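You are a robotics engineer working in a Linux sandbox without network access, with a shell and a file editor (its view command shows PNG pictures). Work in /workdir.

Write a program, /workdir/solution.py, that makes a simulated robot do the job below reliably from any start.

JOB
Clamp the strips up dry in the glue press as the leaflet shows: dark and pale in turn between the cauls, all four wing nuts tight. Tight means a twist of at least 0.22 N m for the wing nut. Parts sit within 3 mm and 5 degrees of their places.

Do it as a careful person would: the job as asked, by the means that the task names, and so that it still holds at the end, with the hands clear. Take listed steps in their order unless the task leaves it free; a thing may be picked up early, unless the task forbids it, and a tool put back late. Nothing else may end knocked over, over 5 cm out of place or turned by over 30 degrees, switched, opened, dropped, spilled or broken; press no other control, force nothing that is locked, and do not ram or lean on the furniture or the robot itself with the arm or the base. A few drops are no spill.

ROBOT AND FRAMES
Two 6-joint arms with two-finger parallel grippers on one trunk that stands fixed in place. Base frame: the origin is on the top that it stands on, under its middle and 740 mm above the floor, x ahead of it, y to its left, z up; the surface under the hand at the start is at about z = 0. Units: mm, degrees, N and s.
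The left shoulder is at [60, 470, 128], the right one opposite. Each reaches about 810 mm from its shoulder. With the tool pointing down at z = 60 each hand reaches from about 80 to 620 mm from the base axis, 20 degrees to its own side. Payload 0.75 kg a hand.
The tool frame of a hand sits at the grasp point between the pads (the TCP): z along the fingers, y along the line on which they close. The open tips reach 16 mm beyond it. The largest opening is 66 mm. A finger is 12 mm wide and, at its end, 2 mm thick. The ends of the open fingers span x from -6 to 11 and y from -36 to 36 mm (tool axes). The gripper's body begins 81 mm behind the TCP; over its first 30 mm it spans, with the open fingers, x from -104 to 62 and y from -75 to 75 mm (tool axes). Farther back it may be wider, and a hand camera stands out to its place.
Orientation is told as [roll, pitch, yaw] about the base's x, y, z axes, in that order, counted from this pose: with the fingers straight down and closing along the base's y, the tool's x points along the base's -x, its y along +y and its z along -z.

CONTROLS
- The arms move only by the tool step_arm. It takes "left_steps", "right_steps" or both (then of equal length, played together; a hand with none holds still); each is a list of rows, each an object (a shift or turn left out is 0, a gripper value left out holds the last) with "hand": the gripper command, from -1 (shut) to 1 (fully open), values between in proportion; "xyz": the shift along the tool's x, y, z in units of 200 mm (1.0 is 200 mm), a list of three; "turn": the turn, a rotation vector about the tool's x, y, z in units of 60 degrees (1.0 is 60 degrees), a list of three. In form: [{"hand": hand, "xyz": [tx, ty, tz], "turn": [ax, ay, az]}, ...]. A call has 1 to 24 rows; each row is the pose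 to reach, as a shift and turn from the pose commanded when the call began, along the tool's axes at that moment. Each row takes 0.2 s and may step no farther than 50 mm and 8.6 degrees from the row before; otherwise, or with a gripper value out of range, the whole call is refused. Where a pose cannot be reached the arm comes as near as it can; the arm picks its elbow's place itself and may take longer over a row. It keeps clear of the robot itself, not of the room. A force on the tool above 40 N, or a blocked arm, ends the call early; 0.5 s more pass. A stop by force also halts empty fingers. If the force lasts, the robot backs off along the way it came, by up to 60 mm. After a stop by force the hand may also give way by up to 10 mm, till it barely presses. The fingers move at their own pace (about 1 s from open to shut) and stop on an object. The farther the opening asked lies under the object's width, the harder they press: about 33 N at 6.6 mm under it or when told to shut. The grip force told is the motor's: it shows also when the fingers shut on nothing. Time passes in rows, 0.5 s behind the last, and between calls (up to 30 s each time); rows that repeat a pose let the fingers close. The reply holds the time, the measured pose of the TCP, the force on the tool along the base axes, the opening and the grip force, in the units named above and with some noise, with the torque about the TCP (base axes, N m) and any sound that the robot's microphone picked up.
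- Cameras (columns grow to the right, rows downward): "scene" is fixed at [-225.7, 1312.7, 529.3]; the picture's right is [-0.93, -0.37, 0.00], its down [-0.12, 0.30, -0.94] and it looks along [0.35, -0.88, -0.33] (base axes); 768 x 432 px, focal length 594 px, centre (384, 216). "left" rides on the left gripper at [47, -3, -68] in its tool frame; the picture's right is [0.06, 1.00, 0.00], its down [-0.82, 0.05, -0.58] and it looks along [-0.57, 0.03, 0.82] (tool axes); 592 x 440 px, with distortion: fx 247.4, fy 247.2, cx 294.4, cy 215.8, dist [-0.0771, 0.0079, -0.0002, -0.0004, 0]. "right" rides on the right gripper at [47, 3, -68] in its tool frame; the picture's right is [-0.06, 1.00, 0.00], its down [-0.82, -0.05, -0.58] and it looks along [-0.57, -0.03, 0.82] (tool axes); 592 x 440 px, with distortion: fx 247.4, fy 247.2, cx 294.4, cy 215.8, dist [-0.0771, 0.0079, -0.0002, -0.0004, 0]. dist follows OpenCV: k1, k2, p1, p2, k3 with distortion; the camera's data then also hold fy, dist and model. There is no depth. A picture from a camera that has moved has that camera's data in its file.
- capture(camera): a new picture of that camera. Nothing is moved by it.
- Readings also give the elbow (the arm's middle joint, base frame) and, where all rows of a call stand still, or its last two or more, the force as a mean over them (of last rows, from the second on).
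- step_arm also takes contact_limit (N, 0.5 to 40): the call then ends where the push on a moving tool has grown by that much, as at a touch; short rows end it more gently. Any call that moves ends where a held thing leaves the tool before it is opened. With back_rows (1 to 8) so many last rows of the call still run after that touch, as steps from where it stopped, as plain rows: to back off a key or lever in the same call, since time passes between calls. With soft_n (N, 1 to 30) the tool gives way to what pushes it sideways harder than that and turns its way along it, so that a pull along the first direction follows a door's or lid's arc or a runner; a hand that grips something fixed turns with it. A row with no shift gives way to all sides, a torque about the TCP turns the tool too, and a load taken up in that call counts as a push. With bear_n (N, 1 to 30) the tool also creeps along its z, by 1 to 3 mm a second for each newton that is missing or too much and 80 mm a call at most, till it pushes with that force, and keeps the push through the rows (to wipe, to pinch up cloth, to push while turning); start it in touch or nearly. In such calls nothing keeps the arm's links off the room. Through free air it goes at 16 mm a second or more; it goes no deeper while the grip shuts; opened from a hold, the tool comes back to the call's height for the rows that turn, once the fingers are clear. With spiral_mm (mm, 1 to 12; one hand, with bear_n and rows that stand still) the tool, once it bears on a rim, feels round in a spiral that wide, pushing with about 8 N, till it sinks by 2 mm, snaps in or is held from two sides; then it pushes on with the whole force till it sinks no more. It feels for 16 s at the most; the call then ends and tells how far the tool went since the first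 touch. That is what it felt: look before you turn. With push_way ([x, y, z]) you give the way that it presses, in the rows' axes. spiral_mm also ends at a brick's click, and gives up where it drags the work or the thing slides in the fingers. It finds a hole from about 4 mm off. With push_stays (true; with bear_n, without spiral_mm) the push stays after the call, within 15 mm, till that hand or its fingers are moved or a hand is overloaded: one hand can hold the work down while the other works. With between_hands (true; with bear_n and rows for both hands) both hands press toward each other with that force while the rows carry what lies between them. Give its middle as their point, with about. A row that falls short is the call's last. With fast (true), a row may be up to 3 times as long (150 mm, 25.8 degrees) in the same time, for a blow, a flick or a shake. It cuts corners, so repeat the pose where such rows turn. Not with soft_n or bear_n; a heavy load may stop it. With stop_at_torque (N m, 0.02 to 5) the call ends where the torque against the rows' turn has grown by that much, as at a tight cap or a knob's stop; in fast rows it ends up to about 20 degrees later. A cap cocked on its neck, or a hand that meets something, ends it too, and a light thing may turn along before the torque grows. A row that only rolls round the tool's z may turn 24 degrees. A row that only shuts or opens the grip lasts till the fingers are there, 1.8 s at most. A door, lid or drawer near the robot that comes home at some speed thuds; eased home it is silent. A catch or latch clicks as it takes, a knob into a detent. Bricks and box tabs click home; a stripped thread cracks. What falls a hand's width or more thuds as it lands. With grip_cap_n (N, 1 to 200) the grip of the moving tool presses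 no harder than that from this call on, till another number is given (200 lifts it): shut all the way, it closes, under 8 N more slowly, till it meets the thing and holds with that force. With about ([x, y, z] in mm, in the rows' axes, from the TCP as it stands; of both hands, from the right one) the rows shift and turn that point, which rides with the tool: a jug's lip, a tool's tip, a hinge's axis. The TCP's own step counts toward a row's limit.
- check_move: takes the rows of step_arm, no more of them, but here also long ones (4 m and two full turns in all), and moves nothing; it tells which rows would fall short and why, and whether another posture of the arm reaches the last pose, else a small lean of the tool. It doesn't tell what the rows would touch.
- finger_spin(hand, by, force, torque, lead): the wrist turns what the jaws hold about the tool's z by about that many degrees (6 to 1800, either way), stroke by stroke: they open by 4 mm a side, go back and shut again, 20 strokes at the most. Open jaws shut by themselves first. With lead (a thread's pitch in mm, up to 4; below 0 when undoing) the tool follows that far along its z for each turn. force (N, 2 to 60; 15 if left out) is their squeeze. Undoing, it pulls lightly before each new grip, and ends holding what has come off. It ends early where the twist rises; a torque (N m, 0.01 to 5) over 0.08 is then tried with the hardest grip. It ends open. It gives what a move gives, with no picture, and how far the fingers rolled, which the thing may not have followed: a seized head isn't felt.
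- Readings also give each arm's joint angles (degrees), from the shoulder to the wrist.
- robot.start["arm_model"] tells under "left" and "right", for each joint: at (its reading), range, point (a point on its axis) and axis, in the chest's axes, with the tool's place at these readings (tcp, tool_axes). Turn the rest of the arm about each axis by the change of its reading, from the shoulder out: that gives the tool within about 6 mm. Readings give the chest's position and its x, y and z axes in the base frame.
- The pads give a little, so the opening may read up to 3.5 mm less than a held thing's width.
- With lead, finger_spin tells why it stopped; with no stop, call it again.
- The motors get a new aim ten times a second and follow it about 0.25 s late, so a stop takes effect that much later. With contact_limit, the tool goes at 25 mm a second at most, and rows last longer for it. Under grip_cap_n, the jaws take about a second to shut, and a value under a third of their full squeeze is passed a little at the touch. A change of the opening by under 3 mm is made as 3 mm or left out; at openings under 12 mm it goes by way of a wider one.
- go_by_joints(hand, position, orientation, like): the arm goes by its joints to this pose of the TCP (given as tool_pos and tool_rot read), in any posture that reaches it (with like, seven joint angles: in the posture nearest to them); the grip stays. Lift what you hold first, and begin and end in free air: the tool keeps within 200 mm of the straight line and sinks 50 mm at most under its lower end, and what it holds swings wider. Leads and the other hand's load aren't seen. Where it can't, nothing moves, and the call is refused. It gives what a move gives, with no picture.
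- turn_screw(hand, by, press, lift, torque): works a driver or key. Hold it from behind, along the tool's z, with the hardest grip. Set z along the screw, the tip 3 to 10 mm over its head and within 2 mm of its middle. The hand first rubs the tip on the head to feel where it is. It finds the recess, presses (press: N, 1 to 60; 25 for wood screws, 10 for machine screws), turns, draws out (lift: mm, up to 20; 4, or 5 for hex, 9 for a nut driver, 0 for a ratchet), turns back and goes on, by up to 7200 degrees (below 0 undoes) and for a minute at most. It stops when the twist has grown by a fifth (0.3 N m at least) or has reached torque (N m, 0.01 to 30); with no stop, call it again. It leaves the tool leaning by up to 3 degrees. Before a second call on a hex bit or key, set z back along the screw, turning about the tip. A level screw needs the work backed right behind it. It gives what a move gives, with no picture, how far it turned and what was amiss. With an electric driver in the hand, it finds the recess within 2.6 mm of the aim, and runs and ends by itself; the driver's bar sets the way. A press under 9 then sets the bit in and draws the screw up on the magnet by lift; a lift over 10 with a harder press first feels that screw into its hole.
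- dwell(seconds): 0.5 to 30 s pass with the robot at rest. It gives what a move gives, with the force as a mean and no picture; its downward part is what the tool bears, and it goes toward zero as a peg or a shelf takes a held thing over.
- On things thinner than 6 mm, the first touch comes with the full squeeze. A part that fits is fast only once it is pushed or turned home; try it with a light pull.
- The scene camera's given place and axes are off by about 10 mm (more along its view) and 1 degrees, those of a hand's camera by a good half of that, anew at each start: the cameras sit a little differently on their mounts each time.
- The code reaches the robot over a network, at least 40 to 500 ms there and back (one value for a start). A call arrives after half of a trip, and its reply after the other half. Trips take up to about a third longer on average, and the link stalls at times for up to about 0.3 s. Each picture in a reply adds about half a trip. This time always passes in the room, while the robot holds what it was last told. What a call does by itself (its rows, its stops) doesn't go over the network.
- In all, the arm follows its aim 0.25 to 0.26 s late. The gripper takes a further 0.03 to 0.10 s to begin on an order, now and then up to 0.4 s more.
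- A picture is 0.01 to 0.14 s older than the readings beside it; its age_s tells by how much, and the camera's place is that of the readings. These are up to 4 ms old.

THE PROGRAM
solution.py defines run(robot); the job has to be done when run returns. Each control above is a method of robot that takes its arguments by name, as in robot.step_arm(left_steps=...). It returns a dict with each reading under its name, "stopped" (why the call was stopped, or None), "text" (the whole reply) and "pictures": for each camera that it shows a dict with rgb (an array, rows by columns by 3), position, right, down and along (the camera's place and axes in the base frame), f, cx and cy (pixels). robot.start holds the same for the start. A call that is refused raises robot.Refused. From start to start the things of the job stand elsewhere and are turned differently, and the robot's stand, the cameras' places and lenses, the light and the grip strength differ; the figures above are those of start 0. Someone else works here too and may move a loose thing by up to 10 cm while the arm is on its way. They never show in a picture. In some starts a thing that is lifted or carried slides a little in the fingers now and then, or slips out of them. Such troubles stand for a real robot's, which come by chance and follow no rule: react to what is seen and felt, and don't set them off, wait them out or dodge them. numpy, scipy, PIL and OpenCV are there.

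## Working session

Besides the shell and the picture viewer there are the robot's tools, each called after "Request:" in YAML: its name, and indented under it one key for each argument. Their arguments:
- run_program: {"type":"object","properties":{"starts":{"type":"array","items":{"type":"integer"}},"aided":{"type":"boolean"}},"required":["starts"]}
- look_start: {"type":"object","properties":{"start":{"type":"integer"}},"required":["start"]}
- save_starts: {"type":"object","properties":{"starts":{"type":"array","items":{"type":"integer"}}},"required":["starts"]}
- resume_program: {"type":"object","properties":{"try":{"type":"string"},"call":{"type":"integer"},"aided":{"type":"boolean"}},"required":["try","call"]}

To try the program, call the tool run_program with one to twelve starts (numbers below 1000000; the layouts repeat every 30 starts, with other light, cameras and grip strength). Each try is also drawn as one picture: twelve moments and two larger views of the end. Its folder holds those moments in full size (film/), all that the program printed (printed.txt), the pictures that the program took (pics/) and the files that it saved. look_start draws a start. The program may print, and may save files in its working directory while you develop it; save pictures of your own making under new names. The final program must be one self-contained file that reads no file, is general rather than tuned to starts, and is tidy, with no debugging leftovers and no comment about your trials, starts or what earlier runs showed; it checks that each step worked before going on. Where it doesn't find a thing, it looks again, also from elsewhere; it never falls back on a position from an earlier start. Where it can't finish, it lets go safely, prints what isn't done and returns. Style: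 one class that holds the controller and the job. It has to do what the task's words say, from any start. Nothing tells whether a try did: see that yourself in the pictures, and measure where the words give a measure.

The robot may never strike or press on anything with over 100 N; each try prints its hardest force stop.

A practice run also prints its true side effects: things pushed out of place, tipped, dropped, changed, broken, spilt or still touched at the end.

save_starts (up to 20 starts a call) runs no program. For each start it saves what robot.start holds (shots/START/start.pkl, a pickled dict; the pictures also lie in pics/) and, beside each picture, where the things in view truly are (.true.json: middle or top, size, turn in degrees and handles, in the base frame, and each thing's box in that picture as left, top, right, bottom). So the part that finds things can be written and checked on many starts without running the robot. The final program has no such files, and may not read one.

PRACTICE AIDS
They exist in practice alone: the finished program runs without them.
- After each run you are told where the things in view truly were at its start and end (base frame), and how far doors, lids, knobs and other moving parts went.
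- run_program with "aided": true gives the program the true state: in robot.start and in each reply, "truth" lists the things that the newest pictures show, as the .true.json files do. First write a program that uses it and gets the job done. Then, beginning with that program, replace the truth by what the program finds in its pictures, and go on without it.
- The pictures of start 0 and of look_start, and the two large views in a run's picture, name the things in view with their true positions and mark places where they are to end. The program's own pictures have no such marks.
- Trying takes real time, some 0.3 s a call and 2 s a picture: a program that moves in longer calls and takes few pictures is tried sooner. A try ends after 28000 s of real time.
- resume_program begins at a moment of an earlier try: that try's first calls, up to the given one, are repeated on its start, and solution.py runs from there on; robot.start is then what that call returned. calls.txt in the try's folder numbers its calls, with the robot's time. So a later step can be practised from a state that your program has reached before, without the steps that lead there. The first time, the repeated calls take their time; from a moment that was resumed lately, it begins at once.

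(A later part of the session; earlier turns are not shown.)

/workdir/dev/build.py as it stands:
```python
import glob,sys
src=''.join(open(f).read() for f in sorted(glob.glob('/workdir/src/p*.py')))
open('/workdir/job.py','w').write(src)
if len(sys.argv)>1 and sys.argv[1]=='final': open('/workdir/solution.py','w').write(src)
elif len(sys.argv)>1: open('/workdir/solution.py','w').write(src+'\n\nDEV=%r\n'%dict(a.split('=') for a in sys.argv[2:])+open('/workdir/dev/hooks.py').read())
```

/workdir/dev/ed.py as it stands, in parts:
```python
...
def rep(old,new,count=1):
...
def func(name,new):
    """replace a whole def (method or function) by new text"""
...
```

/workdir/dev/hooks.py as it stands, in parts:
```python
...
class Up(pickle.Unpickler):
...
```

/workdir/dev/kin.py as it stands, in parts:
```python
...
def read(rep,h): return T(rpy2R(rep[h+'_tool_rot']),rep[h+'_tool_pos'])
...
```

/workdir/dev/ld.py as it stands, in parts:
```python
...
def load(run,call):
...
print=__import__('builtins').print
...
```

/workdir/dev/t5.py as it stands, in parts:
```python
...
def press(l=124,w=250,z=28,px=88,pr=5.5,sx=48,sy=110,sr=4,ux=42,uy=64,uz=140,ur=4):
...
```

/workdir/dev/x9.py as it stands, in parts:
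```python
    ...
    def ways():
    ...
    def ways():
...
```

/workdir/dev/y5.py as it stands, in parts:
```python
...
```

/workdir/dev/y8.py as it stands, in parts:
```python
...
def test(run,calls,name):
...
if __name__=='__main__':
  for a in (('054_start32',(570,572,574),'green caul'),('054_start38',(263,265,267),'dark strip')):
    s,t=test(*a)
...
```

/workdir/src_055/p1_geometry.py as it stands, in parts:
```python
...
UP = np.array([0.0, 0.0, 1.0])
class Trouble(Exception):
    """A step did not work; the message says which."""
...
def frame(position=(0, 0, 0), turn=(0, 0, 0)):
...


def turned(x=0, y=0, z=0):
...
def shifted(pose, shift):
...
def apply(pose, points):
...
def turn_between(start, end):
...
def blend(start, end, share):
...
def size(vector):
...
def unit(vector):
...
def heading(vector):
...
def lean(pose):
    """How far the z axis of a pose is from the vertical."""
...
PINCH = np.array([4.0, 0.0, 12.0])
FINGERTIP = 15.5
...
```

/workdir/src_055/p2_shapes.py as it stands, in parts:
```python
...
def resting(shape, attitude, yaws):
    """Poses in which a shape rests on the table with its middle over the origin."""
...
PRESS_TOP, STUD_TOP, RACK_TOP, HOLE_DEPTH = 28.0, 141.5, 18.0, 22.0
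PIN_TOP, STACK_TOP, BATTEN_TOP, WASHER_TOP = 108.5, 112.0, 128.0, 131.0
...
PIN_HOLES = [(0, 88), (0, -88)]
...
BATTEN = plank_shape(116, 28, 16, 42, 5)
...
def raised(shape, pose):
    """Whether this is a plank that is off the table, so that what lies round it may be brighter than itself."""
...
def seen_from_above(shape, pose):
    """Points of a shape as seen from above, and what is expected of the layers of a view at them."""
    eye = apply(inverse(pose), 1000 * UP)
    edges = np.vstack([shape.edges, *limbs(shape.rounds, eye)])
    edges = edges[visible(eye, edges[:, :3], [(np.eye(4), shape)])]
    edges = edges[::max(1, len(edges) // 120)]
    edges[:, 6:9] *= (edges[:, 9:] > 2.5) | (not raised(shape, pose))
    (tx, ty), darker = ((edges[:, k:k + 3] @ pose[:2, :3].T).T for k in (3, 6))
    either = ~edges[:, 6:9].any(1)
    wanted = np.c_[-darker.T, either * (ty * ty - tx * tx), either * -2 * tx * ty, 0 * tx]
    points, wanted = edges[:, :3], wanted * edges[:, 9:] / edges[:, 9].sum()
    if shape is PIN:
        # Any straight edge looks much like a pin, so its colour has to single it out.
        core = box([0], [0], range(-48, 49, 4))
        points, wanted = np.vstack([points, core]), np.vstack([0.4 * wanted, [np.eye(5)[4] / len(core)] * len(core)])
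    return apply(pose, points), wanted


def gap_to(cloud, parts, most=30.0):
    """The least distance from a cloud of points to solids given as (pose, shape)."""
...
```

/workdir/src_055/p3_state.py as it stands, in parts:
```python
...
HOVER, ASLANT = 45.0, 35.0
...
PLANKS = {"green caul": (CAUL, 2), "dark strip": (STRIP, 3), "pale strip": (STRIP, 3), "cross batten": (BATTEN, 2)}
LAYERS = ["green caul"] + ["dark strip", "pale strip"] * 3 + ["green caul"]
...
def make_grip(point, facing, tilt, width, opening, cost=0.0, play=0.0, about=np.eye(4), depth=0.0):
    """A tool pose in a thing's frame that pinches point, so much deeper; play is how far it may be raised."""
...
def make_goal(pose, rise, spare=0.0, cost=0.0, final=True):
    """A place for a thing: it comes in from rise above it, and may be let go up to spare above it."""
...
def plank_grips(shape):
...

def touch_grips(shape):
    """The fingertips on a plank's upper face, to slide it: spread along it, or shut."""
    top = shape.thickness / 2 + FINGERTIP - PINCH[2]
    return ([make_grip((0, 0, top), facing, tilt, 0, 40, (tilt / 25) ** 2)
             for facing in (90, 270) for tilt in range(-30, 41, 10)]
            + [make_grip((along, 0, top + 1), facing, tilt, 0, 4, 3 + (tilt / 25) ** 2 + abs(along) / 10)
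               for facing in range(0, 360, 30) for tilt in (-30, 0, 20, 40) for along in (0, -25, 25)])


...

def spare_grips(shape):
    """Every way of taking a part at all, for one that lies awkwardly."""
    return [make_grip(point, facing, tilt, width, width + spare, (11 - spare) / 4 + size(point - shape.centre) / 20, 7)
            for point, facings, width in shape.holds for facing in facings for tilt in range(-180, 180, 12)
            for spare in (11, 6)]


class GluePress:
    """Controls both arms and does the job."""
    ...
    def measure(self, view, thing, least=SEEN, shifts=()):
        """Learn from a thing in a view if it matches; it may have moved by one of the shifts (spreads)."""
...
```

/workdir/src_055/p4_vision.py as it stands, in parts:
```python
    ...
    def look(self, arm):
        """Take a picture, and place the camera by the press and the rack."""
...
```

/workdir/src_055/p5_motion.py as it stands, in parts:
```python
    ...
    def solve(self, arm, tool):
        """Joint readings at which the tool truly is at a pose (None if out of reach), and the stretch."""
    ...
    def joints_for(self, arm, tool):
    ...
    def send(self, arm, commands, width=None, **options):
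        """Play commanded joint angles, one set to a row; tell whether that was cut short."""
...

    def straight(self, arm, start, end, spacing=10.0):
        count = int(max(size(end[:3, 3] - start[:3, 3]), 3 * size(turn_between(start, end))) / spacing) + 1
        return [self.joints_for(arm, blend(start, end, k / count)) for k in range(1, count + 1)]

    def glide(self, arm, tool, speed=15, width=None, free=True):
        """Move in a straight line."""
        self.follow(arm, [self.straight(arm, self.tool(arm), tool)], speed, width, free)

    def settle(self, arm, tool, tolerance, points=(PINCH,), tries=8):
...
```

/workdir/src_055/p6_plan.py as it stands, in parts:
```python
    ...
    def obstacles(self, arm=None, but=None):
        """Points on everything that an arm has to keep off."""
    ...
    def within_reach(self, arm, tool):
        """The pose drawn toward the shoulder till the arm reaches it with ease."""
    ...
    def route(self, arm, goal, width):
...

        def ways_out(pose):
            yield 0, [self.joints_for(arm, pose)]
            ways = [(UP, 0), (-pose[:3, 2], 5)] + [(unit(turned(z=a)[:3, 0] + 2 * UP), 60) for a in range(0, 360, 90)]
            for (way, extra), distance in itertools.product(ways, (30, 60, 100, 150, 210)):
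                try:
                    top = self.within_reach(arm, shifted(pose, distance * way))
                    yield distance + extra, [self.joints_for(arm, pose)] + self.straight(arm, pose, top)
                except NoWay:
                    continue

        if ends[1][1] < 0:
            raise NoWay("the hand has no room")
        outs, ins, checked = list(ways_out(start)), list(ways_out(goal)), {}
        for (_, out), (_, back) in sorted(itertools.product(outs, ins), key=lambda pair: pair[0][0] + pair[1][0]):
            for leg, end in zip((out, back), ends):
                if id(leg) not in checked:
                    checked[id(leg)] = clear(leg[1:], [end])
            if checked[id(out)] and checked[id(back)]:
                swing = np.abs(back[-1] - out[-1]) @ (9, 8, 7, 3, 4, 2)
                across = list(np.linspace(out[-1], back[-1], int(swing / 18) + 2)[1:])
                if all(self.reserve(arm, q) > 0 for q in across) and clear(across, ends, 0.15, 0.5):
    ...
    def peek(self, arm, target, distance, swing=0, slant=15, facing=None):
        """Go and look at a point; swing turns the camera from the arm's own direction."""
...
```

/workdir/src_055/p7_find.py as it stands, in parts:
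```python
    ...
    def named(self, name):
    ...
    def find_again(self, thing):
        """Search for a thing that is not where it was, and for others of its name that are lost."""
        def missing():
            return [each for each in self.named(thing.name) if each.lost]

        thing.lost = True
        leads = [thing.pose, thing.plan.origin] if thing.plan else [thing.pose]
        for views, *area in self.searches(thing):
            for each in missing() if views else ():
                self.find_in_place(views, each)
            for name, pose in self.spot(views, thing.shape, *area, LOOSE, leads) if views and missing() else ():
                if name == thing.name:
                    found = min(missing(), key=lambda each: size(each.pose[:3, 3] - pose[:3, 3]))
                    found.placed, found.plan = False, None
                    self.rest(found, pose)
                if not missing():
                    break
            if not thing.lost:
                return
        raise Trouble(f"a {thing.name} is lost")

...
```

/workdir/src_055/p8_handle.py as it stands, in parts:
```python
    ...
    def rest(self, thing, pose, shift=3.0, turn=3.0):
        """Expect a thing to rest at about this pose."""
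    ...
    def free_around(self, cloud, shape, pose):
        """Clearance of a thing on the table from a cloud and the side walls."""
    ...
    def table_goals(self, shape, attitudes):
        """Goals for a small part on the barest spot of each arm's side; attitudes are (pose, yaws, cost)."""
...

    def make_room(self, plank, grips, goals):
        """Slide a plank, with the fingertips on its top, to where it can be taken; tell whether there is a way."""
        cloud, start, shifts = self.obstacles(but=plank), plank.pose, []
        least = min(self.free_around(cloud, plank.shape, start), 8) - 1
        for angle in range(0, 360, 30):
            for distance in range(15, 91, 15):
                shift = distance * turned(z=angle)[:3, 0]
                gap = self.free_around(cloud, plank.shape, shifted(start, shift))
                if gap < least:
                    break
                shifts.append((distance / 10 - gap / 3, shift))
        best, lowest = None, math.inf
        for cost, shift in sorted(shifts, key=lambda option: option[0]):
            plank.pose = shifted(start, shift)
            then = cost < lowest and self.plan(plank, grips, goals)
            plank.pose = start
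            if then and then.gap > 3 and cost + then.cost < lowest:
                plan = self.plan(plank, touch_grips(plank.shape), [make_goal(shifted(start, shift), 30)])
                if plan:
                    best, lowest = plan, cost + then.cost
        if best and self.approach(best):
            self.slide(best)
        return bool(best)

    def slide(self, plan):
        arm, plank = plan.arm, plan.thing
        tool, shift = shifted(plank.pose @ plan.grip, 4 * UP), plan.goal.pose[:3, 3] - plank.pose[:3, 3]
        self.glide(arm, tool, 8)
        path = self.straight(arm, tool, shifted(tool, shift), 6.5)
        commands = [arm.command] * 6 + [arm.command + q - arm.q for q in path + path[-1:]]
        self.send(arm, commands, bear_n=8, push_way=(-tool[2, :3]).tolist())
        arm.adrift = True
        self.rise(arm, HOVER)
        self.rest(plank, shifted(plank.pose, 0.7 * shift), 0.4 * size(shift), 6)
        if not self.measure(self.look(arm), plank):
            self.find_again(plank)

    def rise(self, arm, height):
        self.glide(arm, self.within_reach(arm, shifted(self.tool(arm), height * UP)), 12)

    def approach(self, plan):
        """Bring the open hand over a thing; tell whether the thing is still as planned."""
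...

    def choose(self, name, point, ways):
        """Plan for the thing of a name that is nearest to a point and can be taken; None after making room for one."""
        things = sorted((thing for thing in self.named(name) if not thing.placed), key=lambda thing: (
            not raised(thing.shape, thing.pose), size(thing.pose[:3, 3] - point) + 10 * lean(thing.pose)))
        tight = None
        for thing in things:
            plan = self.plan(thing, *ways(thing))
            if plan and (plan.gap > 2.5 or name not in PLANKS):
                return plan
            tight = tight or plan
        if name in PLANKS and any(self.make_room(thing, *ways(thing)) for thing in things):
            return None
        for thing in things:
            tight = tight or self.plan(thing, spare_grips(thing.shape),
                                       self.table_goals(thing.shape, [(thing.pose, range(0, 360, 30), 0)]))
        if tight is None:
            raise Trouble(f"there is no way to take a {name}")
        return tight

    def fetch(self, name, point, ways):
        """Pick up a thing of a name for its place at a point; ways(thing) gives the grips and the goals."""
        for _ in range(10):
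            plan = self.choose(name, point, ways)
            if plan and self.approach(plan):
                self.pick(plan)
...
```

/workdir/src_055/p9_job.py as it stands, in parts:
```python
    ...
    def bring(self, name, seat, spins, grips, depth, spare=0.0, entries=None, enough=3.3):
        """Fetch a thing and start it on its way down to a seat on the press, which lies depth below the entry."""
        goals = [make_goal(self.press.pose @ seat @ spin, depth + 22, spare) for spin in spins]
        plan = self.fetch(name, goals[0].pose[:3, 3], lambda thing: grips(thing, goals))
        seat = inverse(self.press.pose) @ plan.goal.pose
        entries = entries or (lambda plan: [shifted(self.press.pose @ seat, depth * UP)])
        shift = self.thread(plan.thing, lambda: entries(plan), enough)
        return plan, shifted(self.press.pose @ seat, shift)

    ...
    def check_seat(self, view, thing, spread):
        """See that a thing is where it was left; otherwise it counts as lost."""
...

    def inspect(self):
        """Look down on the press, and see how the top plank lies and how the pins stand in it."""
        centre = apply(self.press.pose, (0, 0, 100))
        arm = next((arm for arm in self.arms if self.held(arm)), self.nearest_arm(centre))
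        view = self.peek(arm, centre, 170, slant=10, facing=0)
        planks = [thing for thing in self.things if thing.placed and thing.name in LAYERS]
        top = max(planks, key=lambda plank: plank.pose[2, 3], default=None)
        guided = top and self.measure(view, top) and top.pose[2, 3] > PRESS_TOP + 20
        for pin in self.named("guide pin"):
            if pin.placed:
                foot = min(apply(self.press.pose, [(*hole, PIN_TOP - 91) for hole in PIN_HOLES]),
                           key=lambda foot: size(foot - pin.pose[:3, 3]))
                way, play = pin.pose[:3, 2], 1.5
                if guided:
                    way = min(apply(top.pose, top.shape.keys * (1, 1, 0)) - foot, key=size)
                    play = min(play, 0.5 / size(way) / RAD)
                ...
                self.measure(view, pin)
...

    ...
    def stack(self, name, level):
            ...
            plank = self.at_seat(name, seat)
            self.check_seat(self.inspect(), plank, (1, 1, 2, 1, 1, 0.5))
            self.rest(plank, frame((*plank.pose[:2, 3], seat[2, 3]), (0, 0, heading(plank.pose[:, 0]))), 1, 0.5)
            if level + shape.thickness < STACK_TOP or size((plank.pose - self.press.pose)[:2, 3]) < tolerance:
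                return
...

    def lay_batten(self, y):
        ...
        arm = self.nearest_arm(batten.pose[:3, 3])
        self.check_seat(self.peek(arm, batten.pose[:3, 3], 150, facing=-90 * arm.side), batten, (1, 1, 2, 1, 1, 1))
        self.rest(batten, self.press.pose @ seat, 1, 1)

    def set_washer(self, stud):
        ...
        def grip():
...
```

View /workdir/v/m.png

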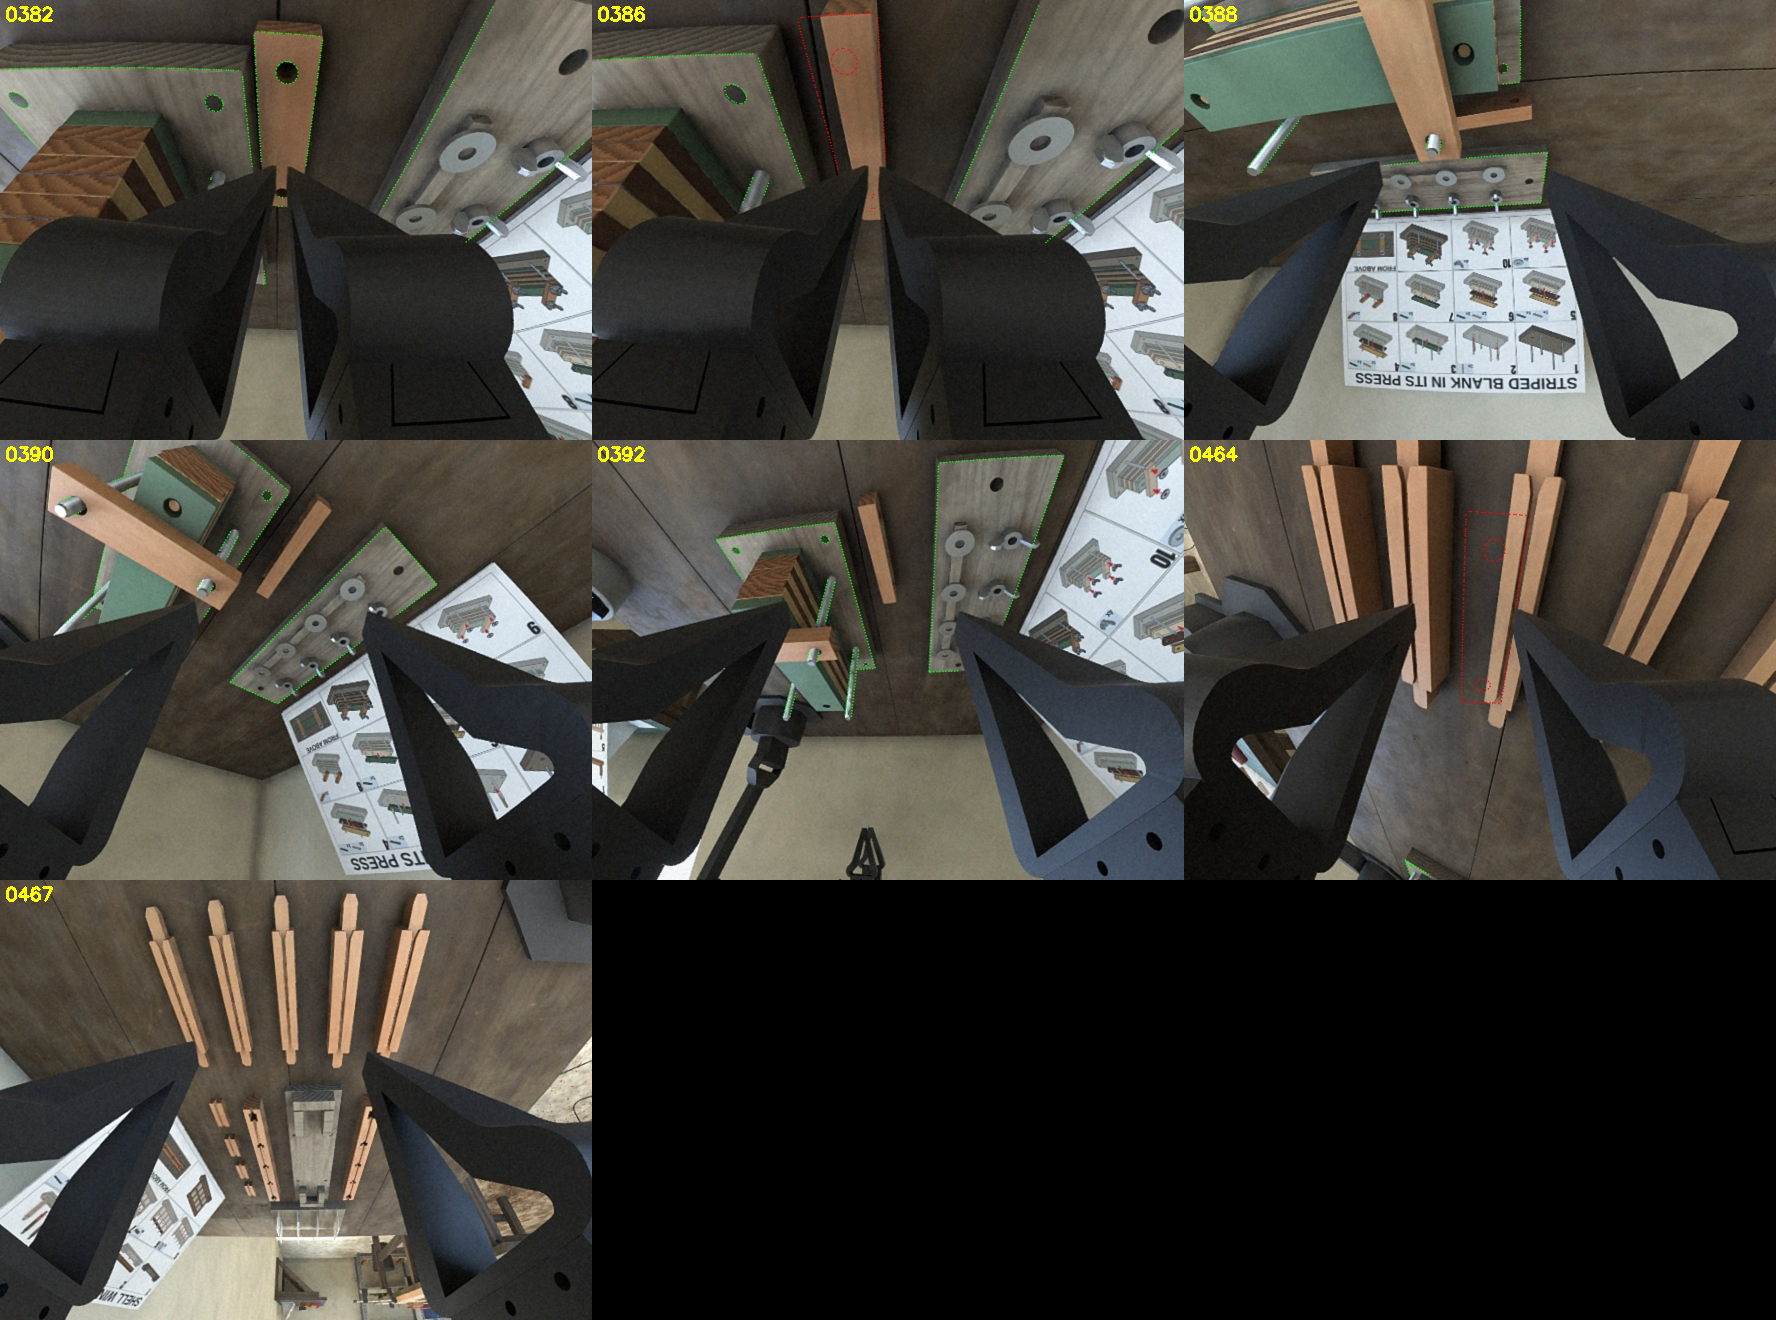

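```bash
cd /workdir; grep -H ">> slid" runs/*/log.txt | cut -c6-150; grep -h "bear t" runs/056_start29/log.txt | head -2 | cut -c1-400; python3 - <<'E'
import pickle,glob
E
cat runs/056_start29/calls.txt | sed -n 403,408p
```

```text
045_start8/log.txt:>> slid 297 dark strip asked [ 38.86 -21.77  -0.28] got [ 32.53 -15.27  -0.02] open 40
046_start0/log.txt:>> slid 368 cross batten asked [13.36  7.82 -0.09] got [ 3.53 -2.45  0.07] open 40
046_start0/log.txt:>> slid 401 cross batten asked [30.26 -0.1  -0.01] got [17.04  6.19 -0.03] open 40
046_start13/log.txt:>> slid 521 cross batten asked [13.32 -7.7   0.01] got [ 4.05 -3.52  0.04] open 40
046_start16/log.txt:>> slid 473 cross batten asked [ 15.26 -26.22  -0.11] got [ 8.29 -9.94 -0.  ] open 40
050_start43/log.txt:>> slid 535 cross batten asked [13.34 -7.68 -0.06] got [ 5.63 -3.47  0.11] open 40
050_start43/log.txt:>> slid 567 cross batten asked [  7.72 -13.08  -0.37] got [ 0.53 -0.52  0.15] open 40
054_start35/log.txt:>> slid 390 green caul asked [-15.08  25.8   -0.26] got [-7.82 15.54  0.06] open 40
054_start35/log.txt:>> slid 473 cross batten asked [-15.12  -0.01   0.03] got [-2.16 -0.68  0.12] open 40
054_start36/log.txt:>> slid 520 green caul asked [ 0.21 45.41 -0.53] got [ 0.63 28.84  0.12] open 40
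055_start33/log.txt:>> slid 421 cross batten asked [ 22.81 -38.94   0.14] got [ 10.99 -20.25  -0.05] open 40
055_start64/log.txt:>> slid 323 green caul asked [  0.23 -45.18  -0.14] got [ -0.96 -27.86   0.14] open 40
055_start68/log.txt:>> slid 325 dark strip asked [ 38.69 -21.98  -0.25] got [  6.19 -21.08  -0.11] open 40
055_start73/log.txt:>> slid 431 cross batten asked [13.36 -7.62  0.  ] got [ 4.02 -2.22  0.05] open 40
056_start24/log.txt:>> slid 1128 cross batten asked [ -0.04 -90.58  -0.01] got [-10.48 -17.45  -0.26] open 40
056_start24/log.txt:>> slid 1134 cross batten asked [-45.08 -77.71  -0.05] got [-35.8  -63.06   0.02] open 40
056_start24/log.txt:>> slid 1143 cross batten asked [ -7.75 -12.93  -0.09] got [-1.54 -3.4  -0.01] open 40
056_start25/log.txt:>> slid 287 dark strip asked [29.64  0.48 -0.34] got [19.76 -0.5   0.  ] open 40
056_start26/log.txt:>> slid 561 dark strip asked [-14.7   26.68   0.25] got [-8.32 14.59  0.03] open 4
056_start26/log.txt:>> slid 572 dark strip asked [-90.7    0.92   0.07] got [ -17.83 -101.73    0.07] open 4
056_start27/log.txt:>> slid 460 cross batten asked [30.41  0.17  0.17] got [ -7.21 625.81   5.36] open 4
056_start28/log.txt:>> slid 690 cross batten asked [-44.9  -78.17  -0.04] got [-35.54 -59.61  -0.01] open 40
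056_start28/log.txt:>> slid 696 cross batten asked [-12.99  -7.51   0.02] got [-0.2  -0.08  0.07] open 40
056_start28/log.txt:>> slid 702 cross batten asked [-13.01  -7.23   0.  ] got [-0.68 -0.04  0.06] open 40
056_start28/log.txt:>> slid 708 cross batten asked [-13.13  -7.42   0.02] got [-0.18 -0.11  0.05] open 40
056_start28/log.txt:>> slid 714 cross batten asked [-13.13  -7.56   0.01] got [-0.57 -1.   -0.04] open 40
056_start29/log.txt:>> slid 407 cross batten asked [15.43  0.19  0.05] got [ 5.98  5.35 -0.07] open 40
056_start29/log.txt:>> slid 415 cross batten asked [13.1   7.44  0.26] got [ 2.02 -3.17 -0.01] open 4
056_start29/log.txt:>> slid 422 cross batten asked [  7.31 -13.04  -0.09] got [-0.61 -3.04  0.06] open 40
056_start29/log.txt:>> slid 428 cross batten asked [12.96 -7.53  0.02] got [ 1.61  1.18 -0.  ] open 40
056_start29/log.txt:>> slid 434 cross batten asked [  7.5  -13.02   0.01] got [ 0.08 -1.35  0.03] open 40
056_start29/log.txt:>> slid 440 cross batten asked [  7.46 -12.96   0.02] got [ 0.02 -0.51 -0.01] open 40
   [405] bear t: 943.7 left_tool_pos: [319.1, 464.9, 282.3] left_tool_rot: [2.5, -1.2, 2.0] left_wrist_force: [0.1, 0.1, -0.5] left_ft_torque: [-0.02, -0.02, 0.0] left_width: 55.1 left_grasp_force: 0.1 left_joint angles: [3.1, -18.7, 0.0, 99.0, -2.6, 98.7, 4.7] left_elbow: [19.9, 472.2, 431.1] right_tool_pos: [34
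   [413] bear t: 994.6 left_tool_pos: [337.9, -27.1, 31.0] left_tool_rot: [2.2, -19.1, -116.6] left_wrist_force: [-3.5, 0.4, 8.3] left_ft_torque: [0.03, 0.04, 0.09] left_width: 4.6 left_grasp_force: 0.5 left_joint angles: [55.4, 41.6, 0.0, 66.5, 17.7, 61.6, -68.0] left_elbow: [197.9, 269.0, 313.1] right_tool_pos:
403 937.9 s capture
404 940.9 s step_arm
405 943.7 s step_arm
406 946.3 s step_arm
407 946.6 s capture
408 981.2 s step_arm
```

```bash
cd /workdir/dev; cat > e1.py <<'E'
exec(open('ed.py').read())
func('touch_grips','''
def touch_grips(shape, way):
    """The fingertips on a plank's upper face, spread along it or shut, to slide it this way without tipping it."""
    back, top = -6 * way[1], shape.thickness / 2 + FINGERTIP - PINCH[2]
    return ([make_grip((0, back, top), facing, tilt, 0, 40, (tilt / 25) ** 2)
             for facing in (90, 270) for tilt in range(-30, 41, 10)]
            + [make_grip((along, back, top + 1), facing, tilt, 0, 4, 3 + (tilt / 25) ** 2 + abs(along) / 10)
               for facing in range(0, 360, 30) for tilt in (-30, 0, 20, 40) for along in (0, -25, 25)])
''')
func('make_room','''
    def detour(self, thing, moves, ways):
        """Plan for the first of some moves (grips, goals) after which a thing can go on by its ways; or None."""
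        start = thing.pose
        for move in moves:
            plan = self.plan(thing, *move)
            if plan:
                thing.pose = plan.goal.pose
                then = self.plan(thing, *ways(thing))
                thing.pose = start
                if then and then.gap > 3:
                    return plan
        return None

    def can_take(self, thing, ways):
        """The grips and the goal of just lifting a thing."""
        return ways(thing)[0], [make_goal(thing.pose, HOVER)]

    def stopover(self, thing, ways):
        """Plan to take a thing to a bare spot near the press first, for a better grip or for the other arm."""
        def moves():
            spots = [(x, side * y, 0) for y in range(170, 400, 45) for x in (300, 245, 355, 190, 410, 465)
                     for side in (1, -1)]
            for spot in spots:
                poses = [shifted(pose, spot + self.press.pose[1, 3] * np.eye(3)[1]) for pose in rests]
                goals = [make_goal(pose, 35, final=False) for pose in poses
                         if self.free_around(cloud, thing.shape, pose) > 25]
                if goals:
                    yield grips, goals

        cloud, grips = self.obstacles(but=thing), ways(thing)[0]
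        rests, lift = resting(thing.shape, thing.pose, range(0, 360, 30)), self.plan(thing, *self.can_take(thing, ways))
        return self.detour(thing, moves(), ways) if lift and lift.gap > 2.5 else None

    def make_room(self, plank, ways):
        """Slide a plank, with the fingertips on its top, to where it can be taken; tell whether there is a way."""
        cloud, options = self.obstacles(but=plank), []
        least = min(self.free_around(cloud, plank.shape, plank.pose), 8) - 1
        for way in (turned(z=angle)[:3, 0] for angle in range(0, 360, 20)):
            grips = touch_grips(plank.shape, way)
            for distance in range(20, 81, 12):
                pose = shifted(plank.pose, distance * unit(plank.pose[:3, :3] @ way * (1, 1, 0)))
                gap = self.free_around(cloud, plank.shape, pose)
                if gap < least:
                    break
                tipping = (3 * way[1] * plank.shape.thickness / plank.shape.width) ** 2
                options.append((distance / 10 - gap / 3 + tipping, (grips, [make_goal(pose, 30)])))
        moves = [move for _, move in sorted(options, key=lambda option: option[0])]
        plan = self.detour(plank, moves, lambda plank: self.can_take(plank, ways))
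        if plan and self.approach(plan):
            self.slide(plan)
        return bool(plan)
''')
func('slide','''
    def slide(self, plan):
        """Drag a plank along; the soft arm trails its command by about 13 mm meanwhile."""
        arm, plank = plan.arm, plan.thing
        tool, shift = shifted(plank.pose @ plan.grip, 4 * UP), plan.goal.pose[:3, 3] - plank.pose[:3, 3]
        self.glide(arm, tool, 8)
        path = self.straight(arm, tool, self.within_reach(arm, shifted(tool, shift + 13 * unit(shift))), 6.5)
        commands = [arm.command] * 6 + [arm.command + q - arm.q for q in path + path[-1:]]
        self.send(arm, commands, bear_n=7, push_way=(-tool[2, :3]).tolist())
        arm.adrift = True
        self.rise(arm, HOVER)
        self.rest(plank, plan.goal.pose, 4 + 0.2 * size(shift), 6)
        if not self.measure(self.look(arm), plank):
            self.find_again(plank)
''')
func('choose','''
    def choose(self, name, point, ways):
        """Plan for the thing of a name that is nearest to a point and can be taken; None after making room for one."""
        things = sorted((thing for thing in self.named(name) if not thing.placed),
                        key=lambda thing: size(thing.pose[:3, 3] - point) + 10 * lean(thing.pose))
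        # A plank that has fallen onto something has to be cleared away first, and each batten has its own side.
        fallen = [thing for thing in things if raised(thing.shape, thing.pose)]
        things, tight = fallen[:1] or things[:1 if name == "cross batten" else None], None
        for thing in things:
            plan = self.plan(thing, *ways(thing))
            if plan and (plan.gap > 2.5 or name not in PLANKS):
                return plan
            tight = tight or plan
        for thing in () if fallen else things:
            plan = self.stopover(thing, ways)
            if plan or name in PLANKS and self.make_room(thing, ways):
                return plan
        for thing in things:
            tight = tight or self.plan(thing, spare_grips(thing.shape),
                                       self.table_goals(thing.shape, [(thing.pose, range(0, 360, 30), 0)]))
        if tight is None:
            raise Trouble(f"there is no way to take a {name}")
        return tight
''')
rep('''        plan = self.fetch(name, goals[0].pose[:3, 3], lambda thing: grips(thing, goals))''',
'''        plan = self.fetch(name, apply(self.press.pose, seat[:3, 3] * (1, 10, 1)), lambda thing: grips(thing, goals))''')
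rep('''        def ways_out(pose):
            yield 0, [self.joints_for(arm, pose)]''','''        def ways_out(pose, q):
            yield 0, [q]''')
rep('''yield distance + extra, [self.joints_for(arm, pose)] + self.straight(arm, pose, top)''','''yield distance + extra, [q] + self.straight(arm, pose, top)''')
rep('''list(ways_out(start)), list(ways_out(goal)), {}''','''list(ways_out(start, arm.q)), list(ways_out(goal, self.joints_for(arm, goal))), {}''')
func('straight','''
    def straight(self, arm, start, end, spacing=10.0):
        """Joint readings along a line; the arm may start a little beyond the limits that are kept here."""
        count = int(max(size(end[:3, 3] - start[:3, 3]), 3 * size(turn_between(start, end))) / spacing) + 1
        poses = (blend(start, end, k / count) for k in range(count))
        poses = list(itertools.dropwhile(lambda pose: self.solve(arm, pose)[0] is None, poses))
        return [self.joints_for(arm, pose) for pose in poses[1:] + [end]]
''')
E
python3 e1.py; python3 build.py; python3 lint.py
cat > z3.py <<'E'
exec(open('ld.py').read())
import time,re
runs={1: '055_start61', 2: '040_start2', 4: '055_start64', 5: '054_start35', 10: '041_start10', 6: '055_start66', 7: '041_start7', 9: '041_start9', 11: '044_start11', 12: '044_start12', 14: '044_start14', 15: '044_start15', 0: '046_start0', 13: '055_start73', 16: '046_start16', 17: '046_start17', 18: '046_start18', 19: '046_start19', 3: '055_start33', 8: '055_start68', 20: '056_start20', 21: '056_start21', 22: '056_start22', 23: '056_start23', 24: '056_start24', 25: '056_start25', 27: '056_start27', 28: '056_start28', 29: '056_start29',26:'056_start26'}
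def get(run,stage):
    st=Up(open(sorted(glob.glob(f'/workdir/runs/{run}/state_{stage:02d}_*.pkl'))[-1 if stage==1 else 0],'rb')).load()
    s=GluePress.__new__(GluePress);vars(s).update(st)
    for t in s.things: vars(t).setdefault('lost', False); vars(t).setdefault('plan', None)
    for a in s.arms: a.tried=[]; vars(a).setdefault('adrift', False)
    return s
def sim(s,name,seat,grips,depth,spare,rng,out,spins=(turned(),turned(z=180))):
    goals=[make_goal(s.press.pose@seat@sp,depth+22,spare) for sp in spins]
    def slide(p):
        d=p.goal.pose[:3,3]-p.thing.pose[:3,3]; out.append(f'slide{d[:2].round()}{"S" if p.opening<10 else ""}'); p.thing.pose=shifted(p.goal.pose,np.r_[rng.normal(0,4,2),0])@turned(z=rng.normal(0,3))
    s.approach=lambda p:True; s.slide=slide
    for k in range(10):
        try: p=s.choose(name,apply(s.press.pose,seat[:3,3]*(1,10,1)),lambda t:(grips,goals))
        except Trouble as e: out.append('FAIL '+str(e)); return
        if p is None: continue
        p.thing.pose=p.goal.pose
        if p.goal.final: p.thing.placed=True; out.append(f'{p.arm.name[0].upper()}{p.cost:.0f}/{p.gap:.1f}'); return
        out.append(f'over{p.arm.name[0].upper()}{p.goal.pose[:2,3].round()}')
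    out.append('FAIL loop')
if __name__=='__main__':
  for n in map(int,sys.argv[1:]):
    s=get(runs[n],1); rng=np.random.default_rng(n); t=time.process_time(); out=[]
    for pin,h in zip(s.named('guide pin'),PIN_HOLES): pin.pose=s.press.pose@frame((*h,57)); pin.placed=True
    level=PRESS_TOP
    for name in LAYERS:
        sh=PLANKS[name][0]; sim(s,name,frame((0,0,level+sh.thickness/2),(0,0,90)),plank_grips(sh),PIN_TOP-level,min(32,PIN_TOP-level-8),rng,out); level+=sh.thickness
    out.append('|')
    for y in (64,-64): sim(s,'cross batten',frame((0,y,120)),plank_grips(BATTEN),STUD_TOP-STACK_TOP,12,rng,out)
    print(n,*out,'cpu %.0f'%(time.process_time()-t),flush=True)
E
export OMP_NUM_THREADS=1; (timeout 570 python3 z3.py 24 27 28 29 0 13 16 3 > /tmp/a.txt 2>&1 &  timeout 570 python3 z3.py 26 25 23 22 21 20 8 4 5 > /tmp/b.txt 2>&1; wait); cat /tmp/a.txt /tmp/b.txt
```

```text
unused def run
unused local can_take self
1981 lines
24 L2/4.6 L1/4.8 R3/3.7 L1/4.8 R1/4.8 L1/4.8 R1/4.8 R1/4.8 | L9/4.8 R11/4.8 cpu 22
27 R1/4.8 L7/4.8 R1/4.8 L5/4.8 R1/4.8 L3/4.8 R1/4.8 L3/4.8 | slide[29. 33.]S L12/4.8 R12/4.8 cpu 20
28 L3/4.8 L2/4.8 R1/4.8 L2/4.8 R1/4.8 L2/4.8 R1/4.8 R1/4.8 | L10/4.8 R12/4.8 cpu 17
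29 L5/4.8 L4/4.8 R1/4.8 L3/4.8 R1/4.8 L2/4.8 R1/4.8 R1/4.8 | slide[17. 11.]S R10/4.6 R10/4.8 cpu 32
0 L1/4.8 L1/4.8 R1/4.8 L1/4.8 R1/4.8 L1/4.8 R1/4.8 R2/4.8 | slide[11. 17.] L11/4.8 slide[ 29. -15.] R10/4.8 cpu 39
13 R1/4.8 L4/4.8 R1/4.8 L4/4.8 R1/4.8 L2/4.8 R1/4.8 R2/4.8 | L12/4.8 slide[13. 15.] R9/4.8 cpu 24
16 L2/4.8 L2/4.8 R1/4.8 L2/4.8 R1/4.8 L1/4.8 R1/4.8 R1/4.8 | L16/3.9 slide[ 18. -26.] R9/4.7 cpu 24
3 L1/4.8 L1/4.8 R1/4.5 L1/4.8 R1/4.8 L1/4.8 R1/4.8 R1/4.8 | L11/4.8 slide[ 17. -27.] R9/4.8 cpu 25
26 R1/4.8 L4/4.8 R1/4.8 L4/4.8 R1/4.8 L4/4.8 R1/4.8 L3/4.8 | R14/2.8 R11/4.8 cpu 19
25 R2/4.0 L1/4.8 R1/4.8 L1/4.8 R1/4.8 overL[ 190. -215.] R1/4.8 R1/4.8 L1/4.8 | L9/4.8 R9/4.8 cpu 24
23 R1/4.5 L1/4.8 R1/4.8 L1/4.8 R1/4.8 L1/4.8 R3/4.8 L4/4.4 | L13/2.6 R9/4.8 cpu 22
22 R2/4.8 L1/4.8 R1/4.8 L1/4.8 R1/4.8 L1/4.8 R1/4.8 L4/4.7 | L14/4.7 R10/4.8 cpu 18
21 R1/4.8 L1/4.8 R1/4.8 L1/4.8 R1/4.8 L1/4.8 R1/4.8 L1/4.8 | L13/4.8 R12/4.8 cpu 18
20 R1/4.8 L4/4.8 R1/4.8 L3/4.8 R1/4.8 L2/4.8 R1/4.8 L2/4.8 | R12/4.8 R12/4.7 cpu 16
8 R1/4.8 L1/4.8 R1/4.8 L1/4.8 R1/4.8 overL[ 190. -221.] R1/4.8 R1/4.8 L4/4.8 | L9/4.8 R9/4.8 cpu 28
4 L1/4.8 L1/4.8 R1/4.8 L1/4.8 R4/4.8 L1/4.8 R1/4.8 overR[ 300. -217.] R1/4.8 | L11/4.6 R10/4.8 cpu 30
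5 L3/4.1 L2/4.8 R1/4.8 L2/4.8 R1/4.8 L2/4.8 R1/4.8 R3/4.8 | L10/4.8 slide[  1. -20.] slide[  8. -18.] R9/4.8 cpu 38
```

```bash
cd /workdir/dev; cat > e2.py <<'E'
exec(open('ed.py').read())
func('detour','''
    def detour(self, thing, moves, ways):
        """The easiest of the first few moves (grips, goals) after which a thing can go on by its ways, or None."""
        start, options = thing.pose, []
        for plan in filter(None, (self.plan(thing, *move) for move in moves)):
            thing.pose = plan.goal.pose
            then = self.plan(thing, *ways(thing))
            thing.pose = start
            if then and then.gap > 3:
                options.append((plan.cost + then.cost, plan))
            if len(options) == 5:
                break
        return min(options, key=lambda option: option[0])[1] if options else None
''')
func('can_take','')
rep('''def spare_grips(shape):''','''def just_lifting(ways):
    """Ways with the same grips that only lift a thing from where it lies."""
    return lambda thing: (ways(thing)[0], [make_goal(thing.pose, HOVER)])


def spare_grips(shape):''')
func('stopover','''
    def stopover(self, thing, ways):
        """Plan to take a thing to a bare spot near the press first, for a better grip or for the other arm."""
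        def moves():
            for y, x, side in itertools.product(range(170, 400, 45), (300, 245, 355, 190, 410, 465), (1, -1)):
                poses = [shifted(pose, (x, self.press.pose[1, 3] + side * y, 0)) for pose in rests]
                goals = [make_goal(pose, 35, final=False) for pose in poses
                         if self.free_around(cloud, thing.shape, pose) > 25]
                if goals:
                    yield ways(thing)[0], goals

        cloud, rests = self.obstacles(but=thing), resting(thing.shape, thing.pose, range(0, 360, 30))
        lift = self.plan(thing, *just_lifting(ways)(thing))
        return self.detour(thing, moves(), ways) if lift and lift.gap > 2.5 else None
''')
func('make_room','''
    def make_room(self, plank, ways):
        """Slide a plank, with the fingertips on its top, to where it can be taken; tell whether there is a way."""
        cloud, moves = self.obstacles(but=plank), []
        least = min(self.free_around(cloud, plank.shape, plank.pose), 8) - 1
        for way in (turned(z=angle)[:3, 0] for angle in range(0, 360, 20)):
            grips = touch_grips(plank.shape, way)
            tipping = (3 * way[1] * plank.shape.thickness / plank.shape.width) ** 2
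            for distance in range(20, 81, 12):
                pose = shifted(plank.pose, distance * unit(plank.pose[:3, :3] @ way * (1, 1, 0)))
                gap = self.free_around(cloud, plank.shape, pose)
                if gap < least:
                    break
                moves.append((grips, [make_goal(pose, 30, cost=distance / 10 - gap / 3 + tipping)]))
        plan = self.detour(plank, sorted(moves, key=lambda move: move[1][0].cost), just_lifting(ways))
        if plan and self.approach(plan):
            self.slide(plan)
        return bool(plan)
''')
E
python3 e2.py; python3 build.py; python3 lint.py
export OMP_NUM_THREADS=1; (timeout 570 python3 z3.py 24 27 28 29 0 13 16 3 1 2 6 7 9 10 11 > /tmp/a.txt 2>&1 &  timeout 570 python3 z3.py 26 25 23 22 21 20 8 4 5 12 14 15 17 18 19 > /tmp/b.txt 2>&1; wait); cat /tmp/a.txt /tmp/b.txt
```

```text
unused def run
1979 lines
24 L2/4.6 L1/4.8 R3/3.7 L1/4.8 R1/4.8 L1/4.8 R1/4.8 R1/4.8 | L9/4.8 R11/4.8 cpu 24
27 R1/4.8 L7/4.8 R1/4.8 L5/4.8 R1/4.8 L3/4.8 R1/4.8 L3/4.8 | slide[29. 33.]S L12/4.8 R12/4.8 cpu 28
28 L3/4.8 L2/4.8 R1/4.8 L2/4.8 R1/4.8 L2/4.8 R1/4.8 R1/4.8 | L10/4.8 R12/4.8 cpu 19
29 L5/4.8 L4/4.8 R1/4.8 L3/4.8 R1/4.8 L2/4.8 R1/4.8 R1/4.8 | slide[19. 26.]S R10/4.8 R10/4.8 cpu 41
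0 L1/4.8 L1/4.8 R1/4.8 L1/4.8 R1/4.8 L1/4.8 R1/4.8 R2/4.8 | slide[ 9. 43.] L10/4.8 slide[ 30. -32.] R9/4.8 cpu 51
13 R1/4.8 L4/4.8 R1/4.8 L4/4.8 R1/4.8 L2/4.8 R1/4.8 R2/4.8 | L12/4.8 slide[13. 15.] R9/4.8 cpu 28
16 L2/4.8 L2/4.8 R1/4.8 L2/4.8 R1/4.8 L1/4.8 R1/4.8 R1/4.8 | L16/3.9 slide[ 18. -26.] R9/4.7 cpu 23
3 L1/4.8 L1/4.8 R1/4.5 L1/4.8 R1/4.8 L1/4.8 R1/4.8 R1/4.8 | L11/4.8 slide[ 17. -27.] R9/4.8 cpu 29
1 L2/4.8 L2/4.8 R1/4.8 L2/4.8 R1/4.8 L2/4.8 R1/4.8 R1/4.8 | R11/4.8 R9/4.8 cpu 27
2 L6/4.8 L5/4.8 R1/4.8 L5/4.8 R1/4.8 L3/4.8 R2/4.8 R1/4.8 | L15/4.8 R10/4.8 cpu 25
6 L1/4.8 L1/4.8 R1/4.8 L1/4.8 R1/4.8 L1/4.8 R1/4.8 R1/4.8 | L11/4.8 R11/4.8 cpu 19
7 L2/4.8 L1/4.8 R1/4.8 L1/4.8 R1/4.8 L1/4.8 R1/4.8 R3/4.0 | L11/4.8 R11/4.8 cpu 23
9 R1/4.8 L1/4.8 R1/4.8 L1/4.8 R1/4.8 L1/4.8 R1/4.8 overL[245. 259.] L1/4.8 | L9/4.8 R9/4.8 cpu 51
10 R1/4.8 L1/4.8 R1/4.8 L1/4.8 R1/4.8 L1/4.8 R1/4.8 L2/4.6 | L10/4.8 R9/4.8 cpu 35
11 L4/4.8 L4/4.8 R1/4.8 L3/4.8 R1/4.8 L2/4.8 R1/4.8 slide[-13. -42.] R1/4.8 | slide[ 13. -15.] R10/4.0 R9/4.8 cpu 51
26 R1/4.8 L4/4.8 R1/4.8 L4/4.8 R1/4.8 L4/4.8 R1/4.8 L3/4.8 | R14/2.8 R11/4.8 cpu 21
25 R2/4.0 L1/4.8 R1/4.8 L1/4.8 R1/4.8 overL[245. 305.] L1/4.8 R1/4.8 L1/4.8 | L9/4.8 R9/4.8 cpu 34
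23 R1/4.5 L1/4.8 R1/4.8 L1/4.8 R1/4.8 L1/4.8 R3/4.8 L4/4.4 | L13/2.6 R9/4.8 cpu 25
22 R2/4.8 L1/4.8 R1/4.8 L1/4.8 R1/4.8 L1/4.8 R1/4.8 L4/4.7 | L14/4.7 R10/4.8 cpu 21
21 R1/4.8 L1/4.8 R1/4.8 L1/4.8 R1/4.8 L1/4.8 R1/4.8 L1/4.8 | L13/4.8 R12/4.8 cpu 19
20 R1/4.8 L4/4.8 R1/4.8 L3/4.8 R1/4.8 L2/4.8 R1/4.8 L2/4.8 | R12/4.8 R12/4.7 cpu 17
8 R1/4.8 L1/4.8 R1/4.8 L1/4.8 R1/4.8 overL[300. 299.] L1/4.8 R1/4.8 L4/4.8 | L9/4.8 R9/4.8 cpu 34
4 L1/4.8 L1/4.8 R1/4.8 L1/4.8 R4/4.8 L1/4.8 R1/4.8 overR[ 355. -217.] R1/4.8 | L11/4.6 R10/4.8 cpu 32
5 L3/4.1 L2/4.8 R1/4.8 L2/4.8 R1/4.8 L2/4.8 R1/4.8 R3/4.8 | L10/4.8 slide[  8. -18.] R9/4.8 cpu 31
12 R1/4.8 L7/4.8 R1/4.8 L6/4.8 R1/4.8 L4/4.8 R1/4.8 overL[190.  68.] R1/4.8 | slide[10. 18.] R10/4.8 R9/4.8 cpu 58
14 R1/4.8 L1/4.8 R1/4.8 L1/4.8 R1/4.8 L1/4.8 R1/4.8 L1/4.8 | L11/4.8 R11/4.8 cpu 24
15 R1/4.8 L2/4.8 R1/4.8 L1/4.8 R1/4.8 L1/4.8 R1/4.8 L2/4.8 | R13/4.6 R12/4.8 cpu 18
17 R1/4.7 L2/4.8 R1/4.8 L2/4.8 R1/4.8 L2/4.8 R1/4.8 L3/4.8 | L12/4.8 R11/4.0 cpu 19
18 L1/4.8 L1/4.8 R1/4.8 L1/4.8 R1/4.8 L1/4.8 R1/4.8 R1/4.7 | L11/4.8 R9/4.8 cpu 26
19 L3/4.8 L1/4.8 R1/4.8 L8/4.8 R1/4.8 L1/4.8 R1/4.8 R1/4.8 | L10/4.8 R10/4.8 cpu 28
```

```bash
cd /workdir/dev; cat > e3.py <<'E'
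exec(open('ed.py').read())
rep('''    def inspect(self):''','''    def check_flat(self, view, plank, seat):
        """See that a plank lies right down on its seat; otherwise it has to be laid again."""
        self.check_seat(view, plank, (1, 1, 2, 1, 1, 0.7))
        if plank.pose[2, 3] > seat[2, 3] + 3.5 or lean(plank.pose) > 8:
            plank.placed = False
            raise Trouble(f"the {plank.name} does not lie flat")
        self.rest(plank, frame((*plank.pose[:2, 3], seat[2, 3]), (0, 0, heading(plank.pose[:, 0]))), 1, 0.5)

    def inspect(self):''')
rep('''            self.check_seat(self.inspect(), plank, (1, 1, 2, 1, 1, 0.5))
            self.rest(plank, frame((*plank.pose[:2, 3], seat[2, 3]), (0, 0, heading(plank.pose[:, 0]))), 1, 0.5)
''','''            self.check_flat(self.inspect(), plank, seat)
''')
rep('''        self.check_seat(self.peek(arm, batten.pose[:3, 3], 150, facing=-90 * arm.side), batten, (1, 1, 2, 1, 1, 1))
        self.rest(batten, self.press.pose @ seat, 1, 1)
''','''        self.check_flat(self.peek(arm, batten.pose[:3, 3], 150, facing=-90 * arm.side), batten, seat)
''')
rep('''        thing.lost = True
        leads = [thing.pose''','''        def borne(pose):
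            """A plank that is off the table needs something known to lie or lean on."""
            aloft = thing.name in PLANKS and (lean(pose) > 10 or raised(thing.shape, pose))
            return not aloft or gap_to(self.obstacles(but=thing), [(pose, thing.shape)]) < 8

        thing.lost = True
        leads = [thing.pose''')
rep('''                if name == thing.name:
                    found = min(''','''                if name == thing.name and borne(pose):
                    found = min(''')
E
python3 e3.py; python3 build.py; python3 lint.py
cat > z4.py <<'E'
exec(open('y8.py').read().split("if __name__")[0])
for a in (('056_start26',(238,240,242),'dark strip'),('054_start32',(570,572,574),'green caul'),('054_start38',(263,265,267),'dark strip')):
    s,t=test(*a)
    if t.lost: continue
    print('borne gap',gap_to(s.obstacles(but=t),[(t.pose,t.shape)]))
    for arm in s.arms: arm.tried=[]
    seat=frame((0,0,65 if '26' in a[0] else 106),(0,0,90)); t0=time.process_time()
    try:
        p=s.choose(t.name,t.pose[:3,3],lambda pl:(plank_grips(t.shape),[make_goal(s.press.pose@seat@sp,70,28) for sp in (turned(),turned(z=180))])); print('plan',p.thing is t,p.arm.name,p.cost,p.gap,p.goal.final,lean(t.pose@p.grip),p.grip[:3,3],p.goal.pose[:3,3],time.process_time()-t0)
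    except Exception as e: print(repr(e))
E
python3 z4.py 2>&1 | cut -c1-200
```

```text
unused def run
1990 lines
Traceback (most recent call last):
  File "/workdir/dev/z4.py", line 1, in <module>
    exec(open('y8.py').read().split("if __name__")[0])
    ~~~~^^^^^^^^^^^^^^^^^^^^^^^^^^^^^^^^^^^^^^^^^^^^^^
  File "<string>", line 1
    exec(open('y5.py').read().split("
                                    ^
SyntaxError: unterminated string literal (detected at line 1)
```

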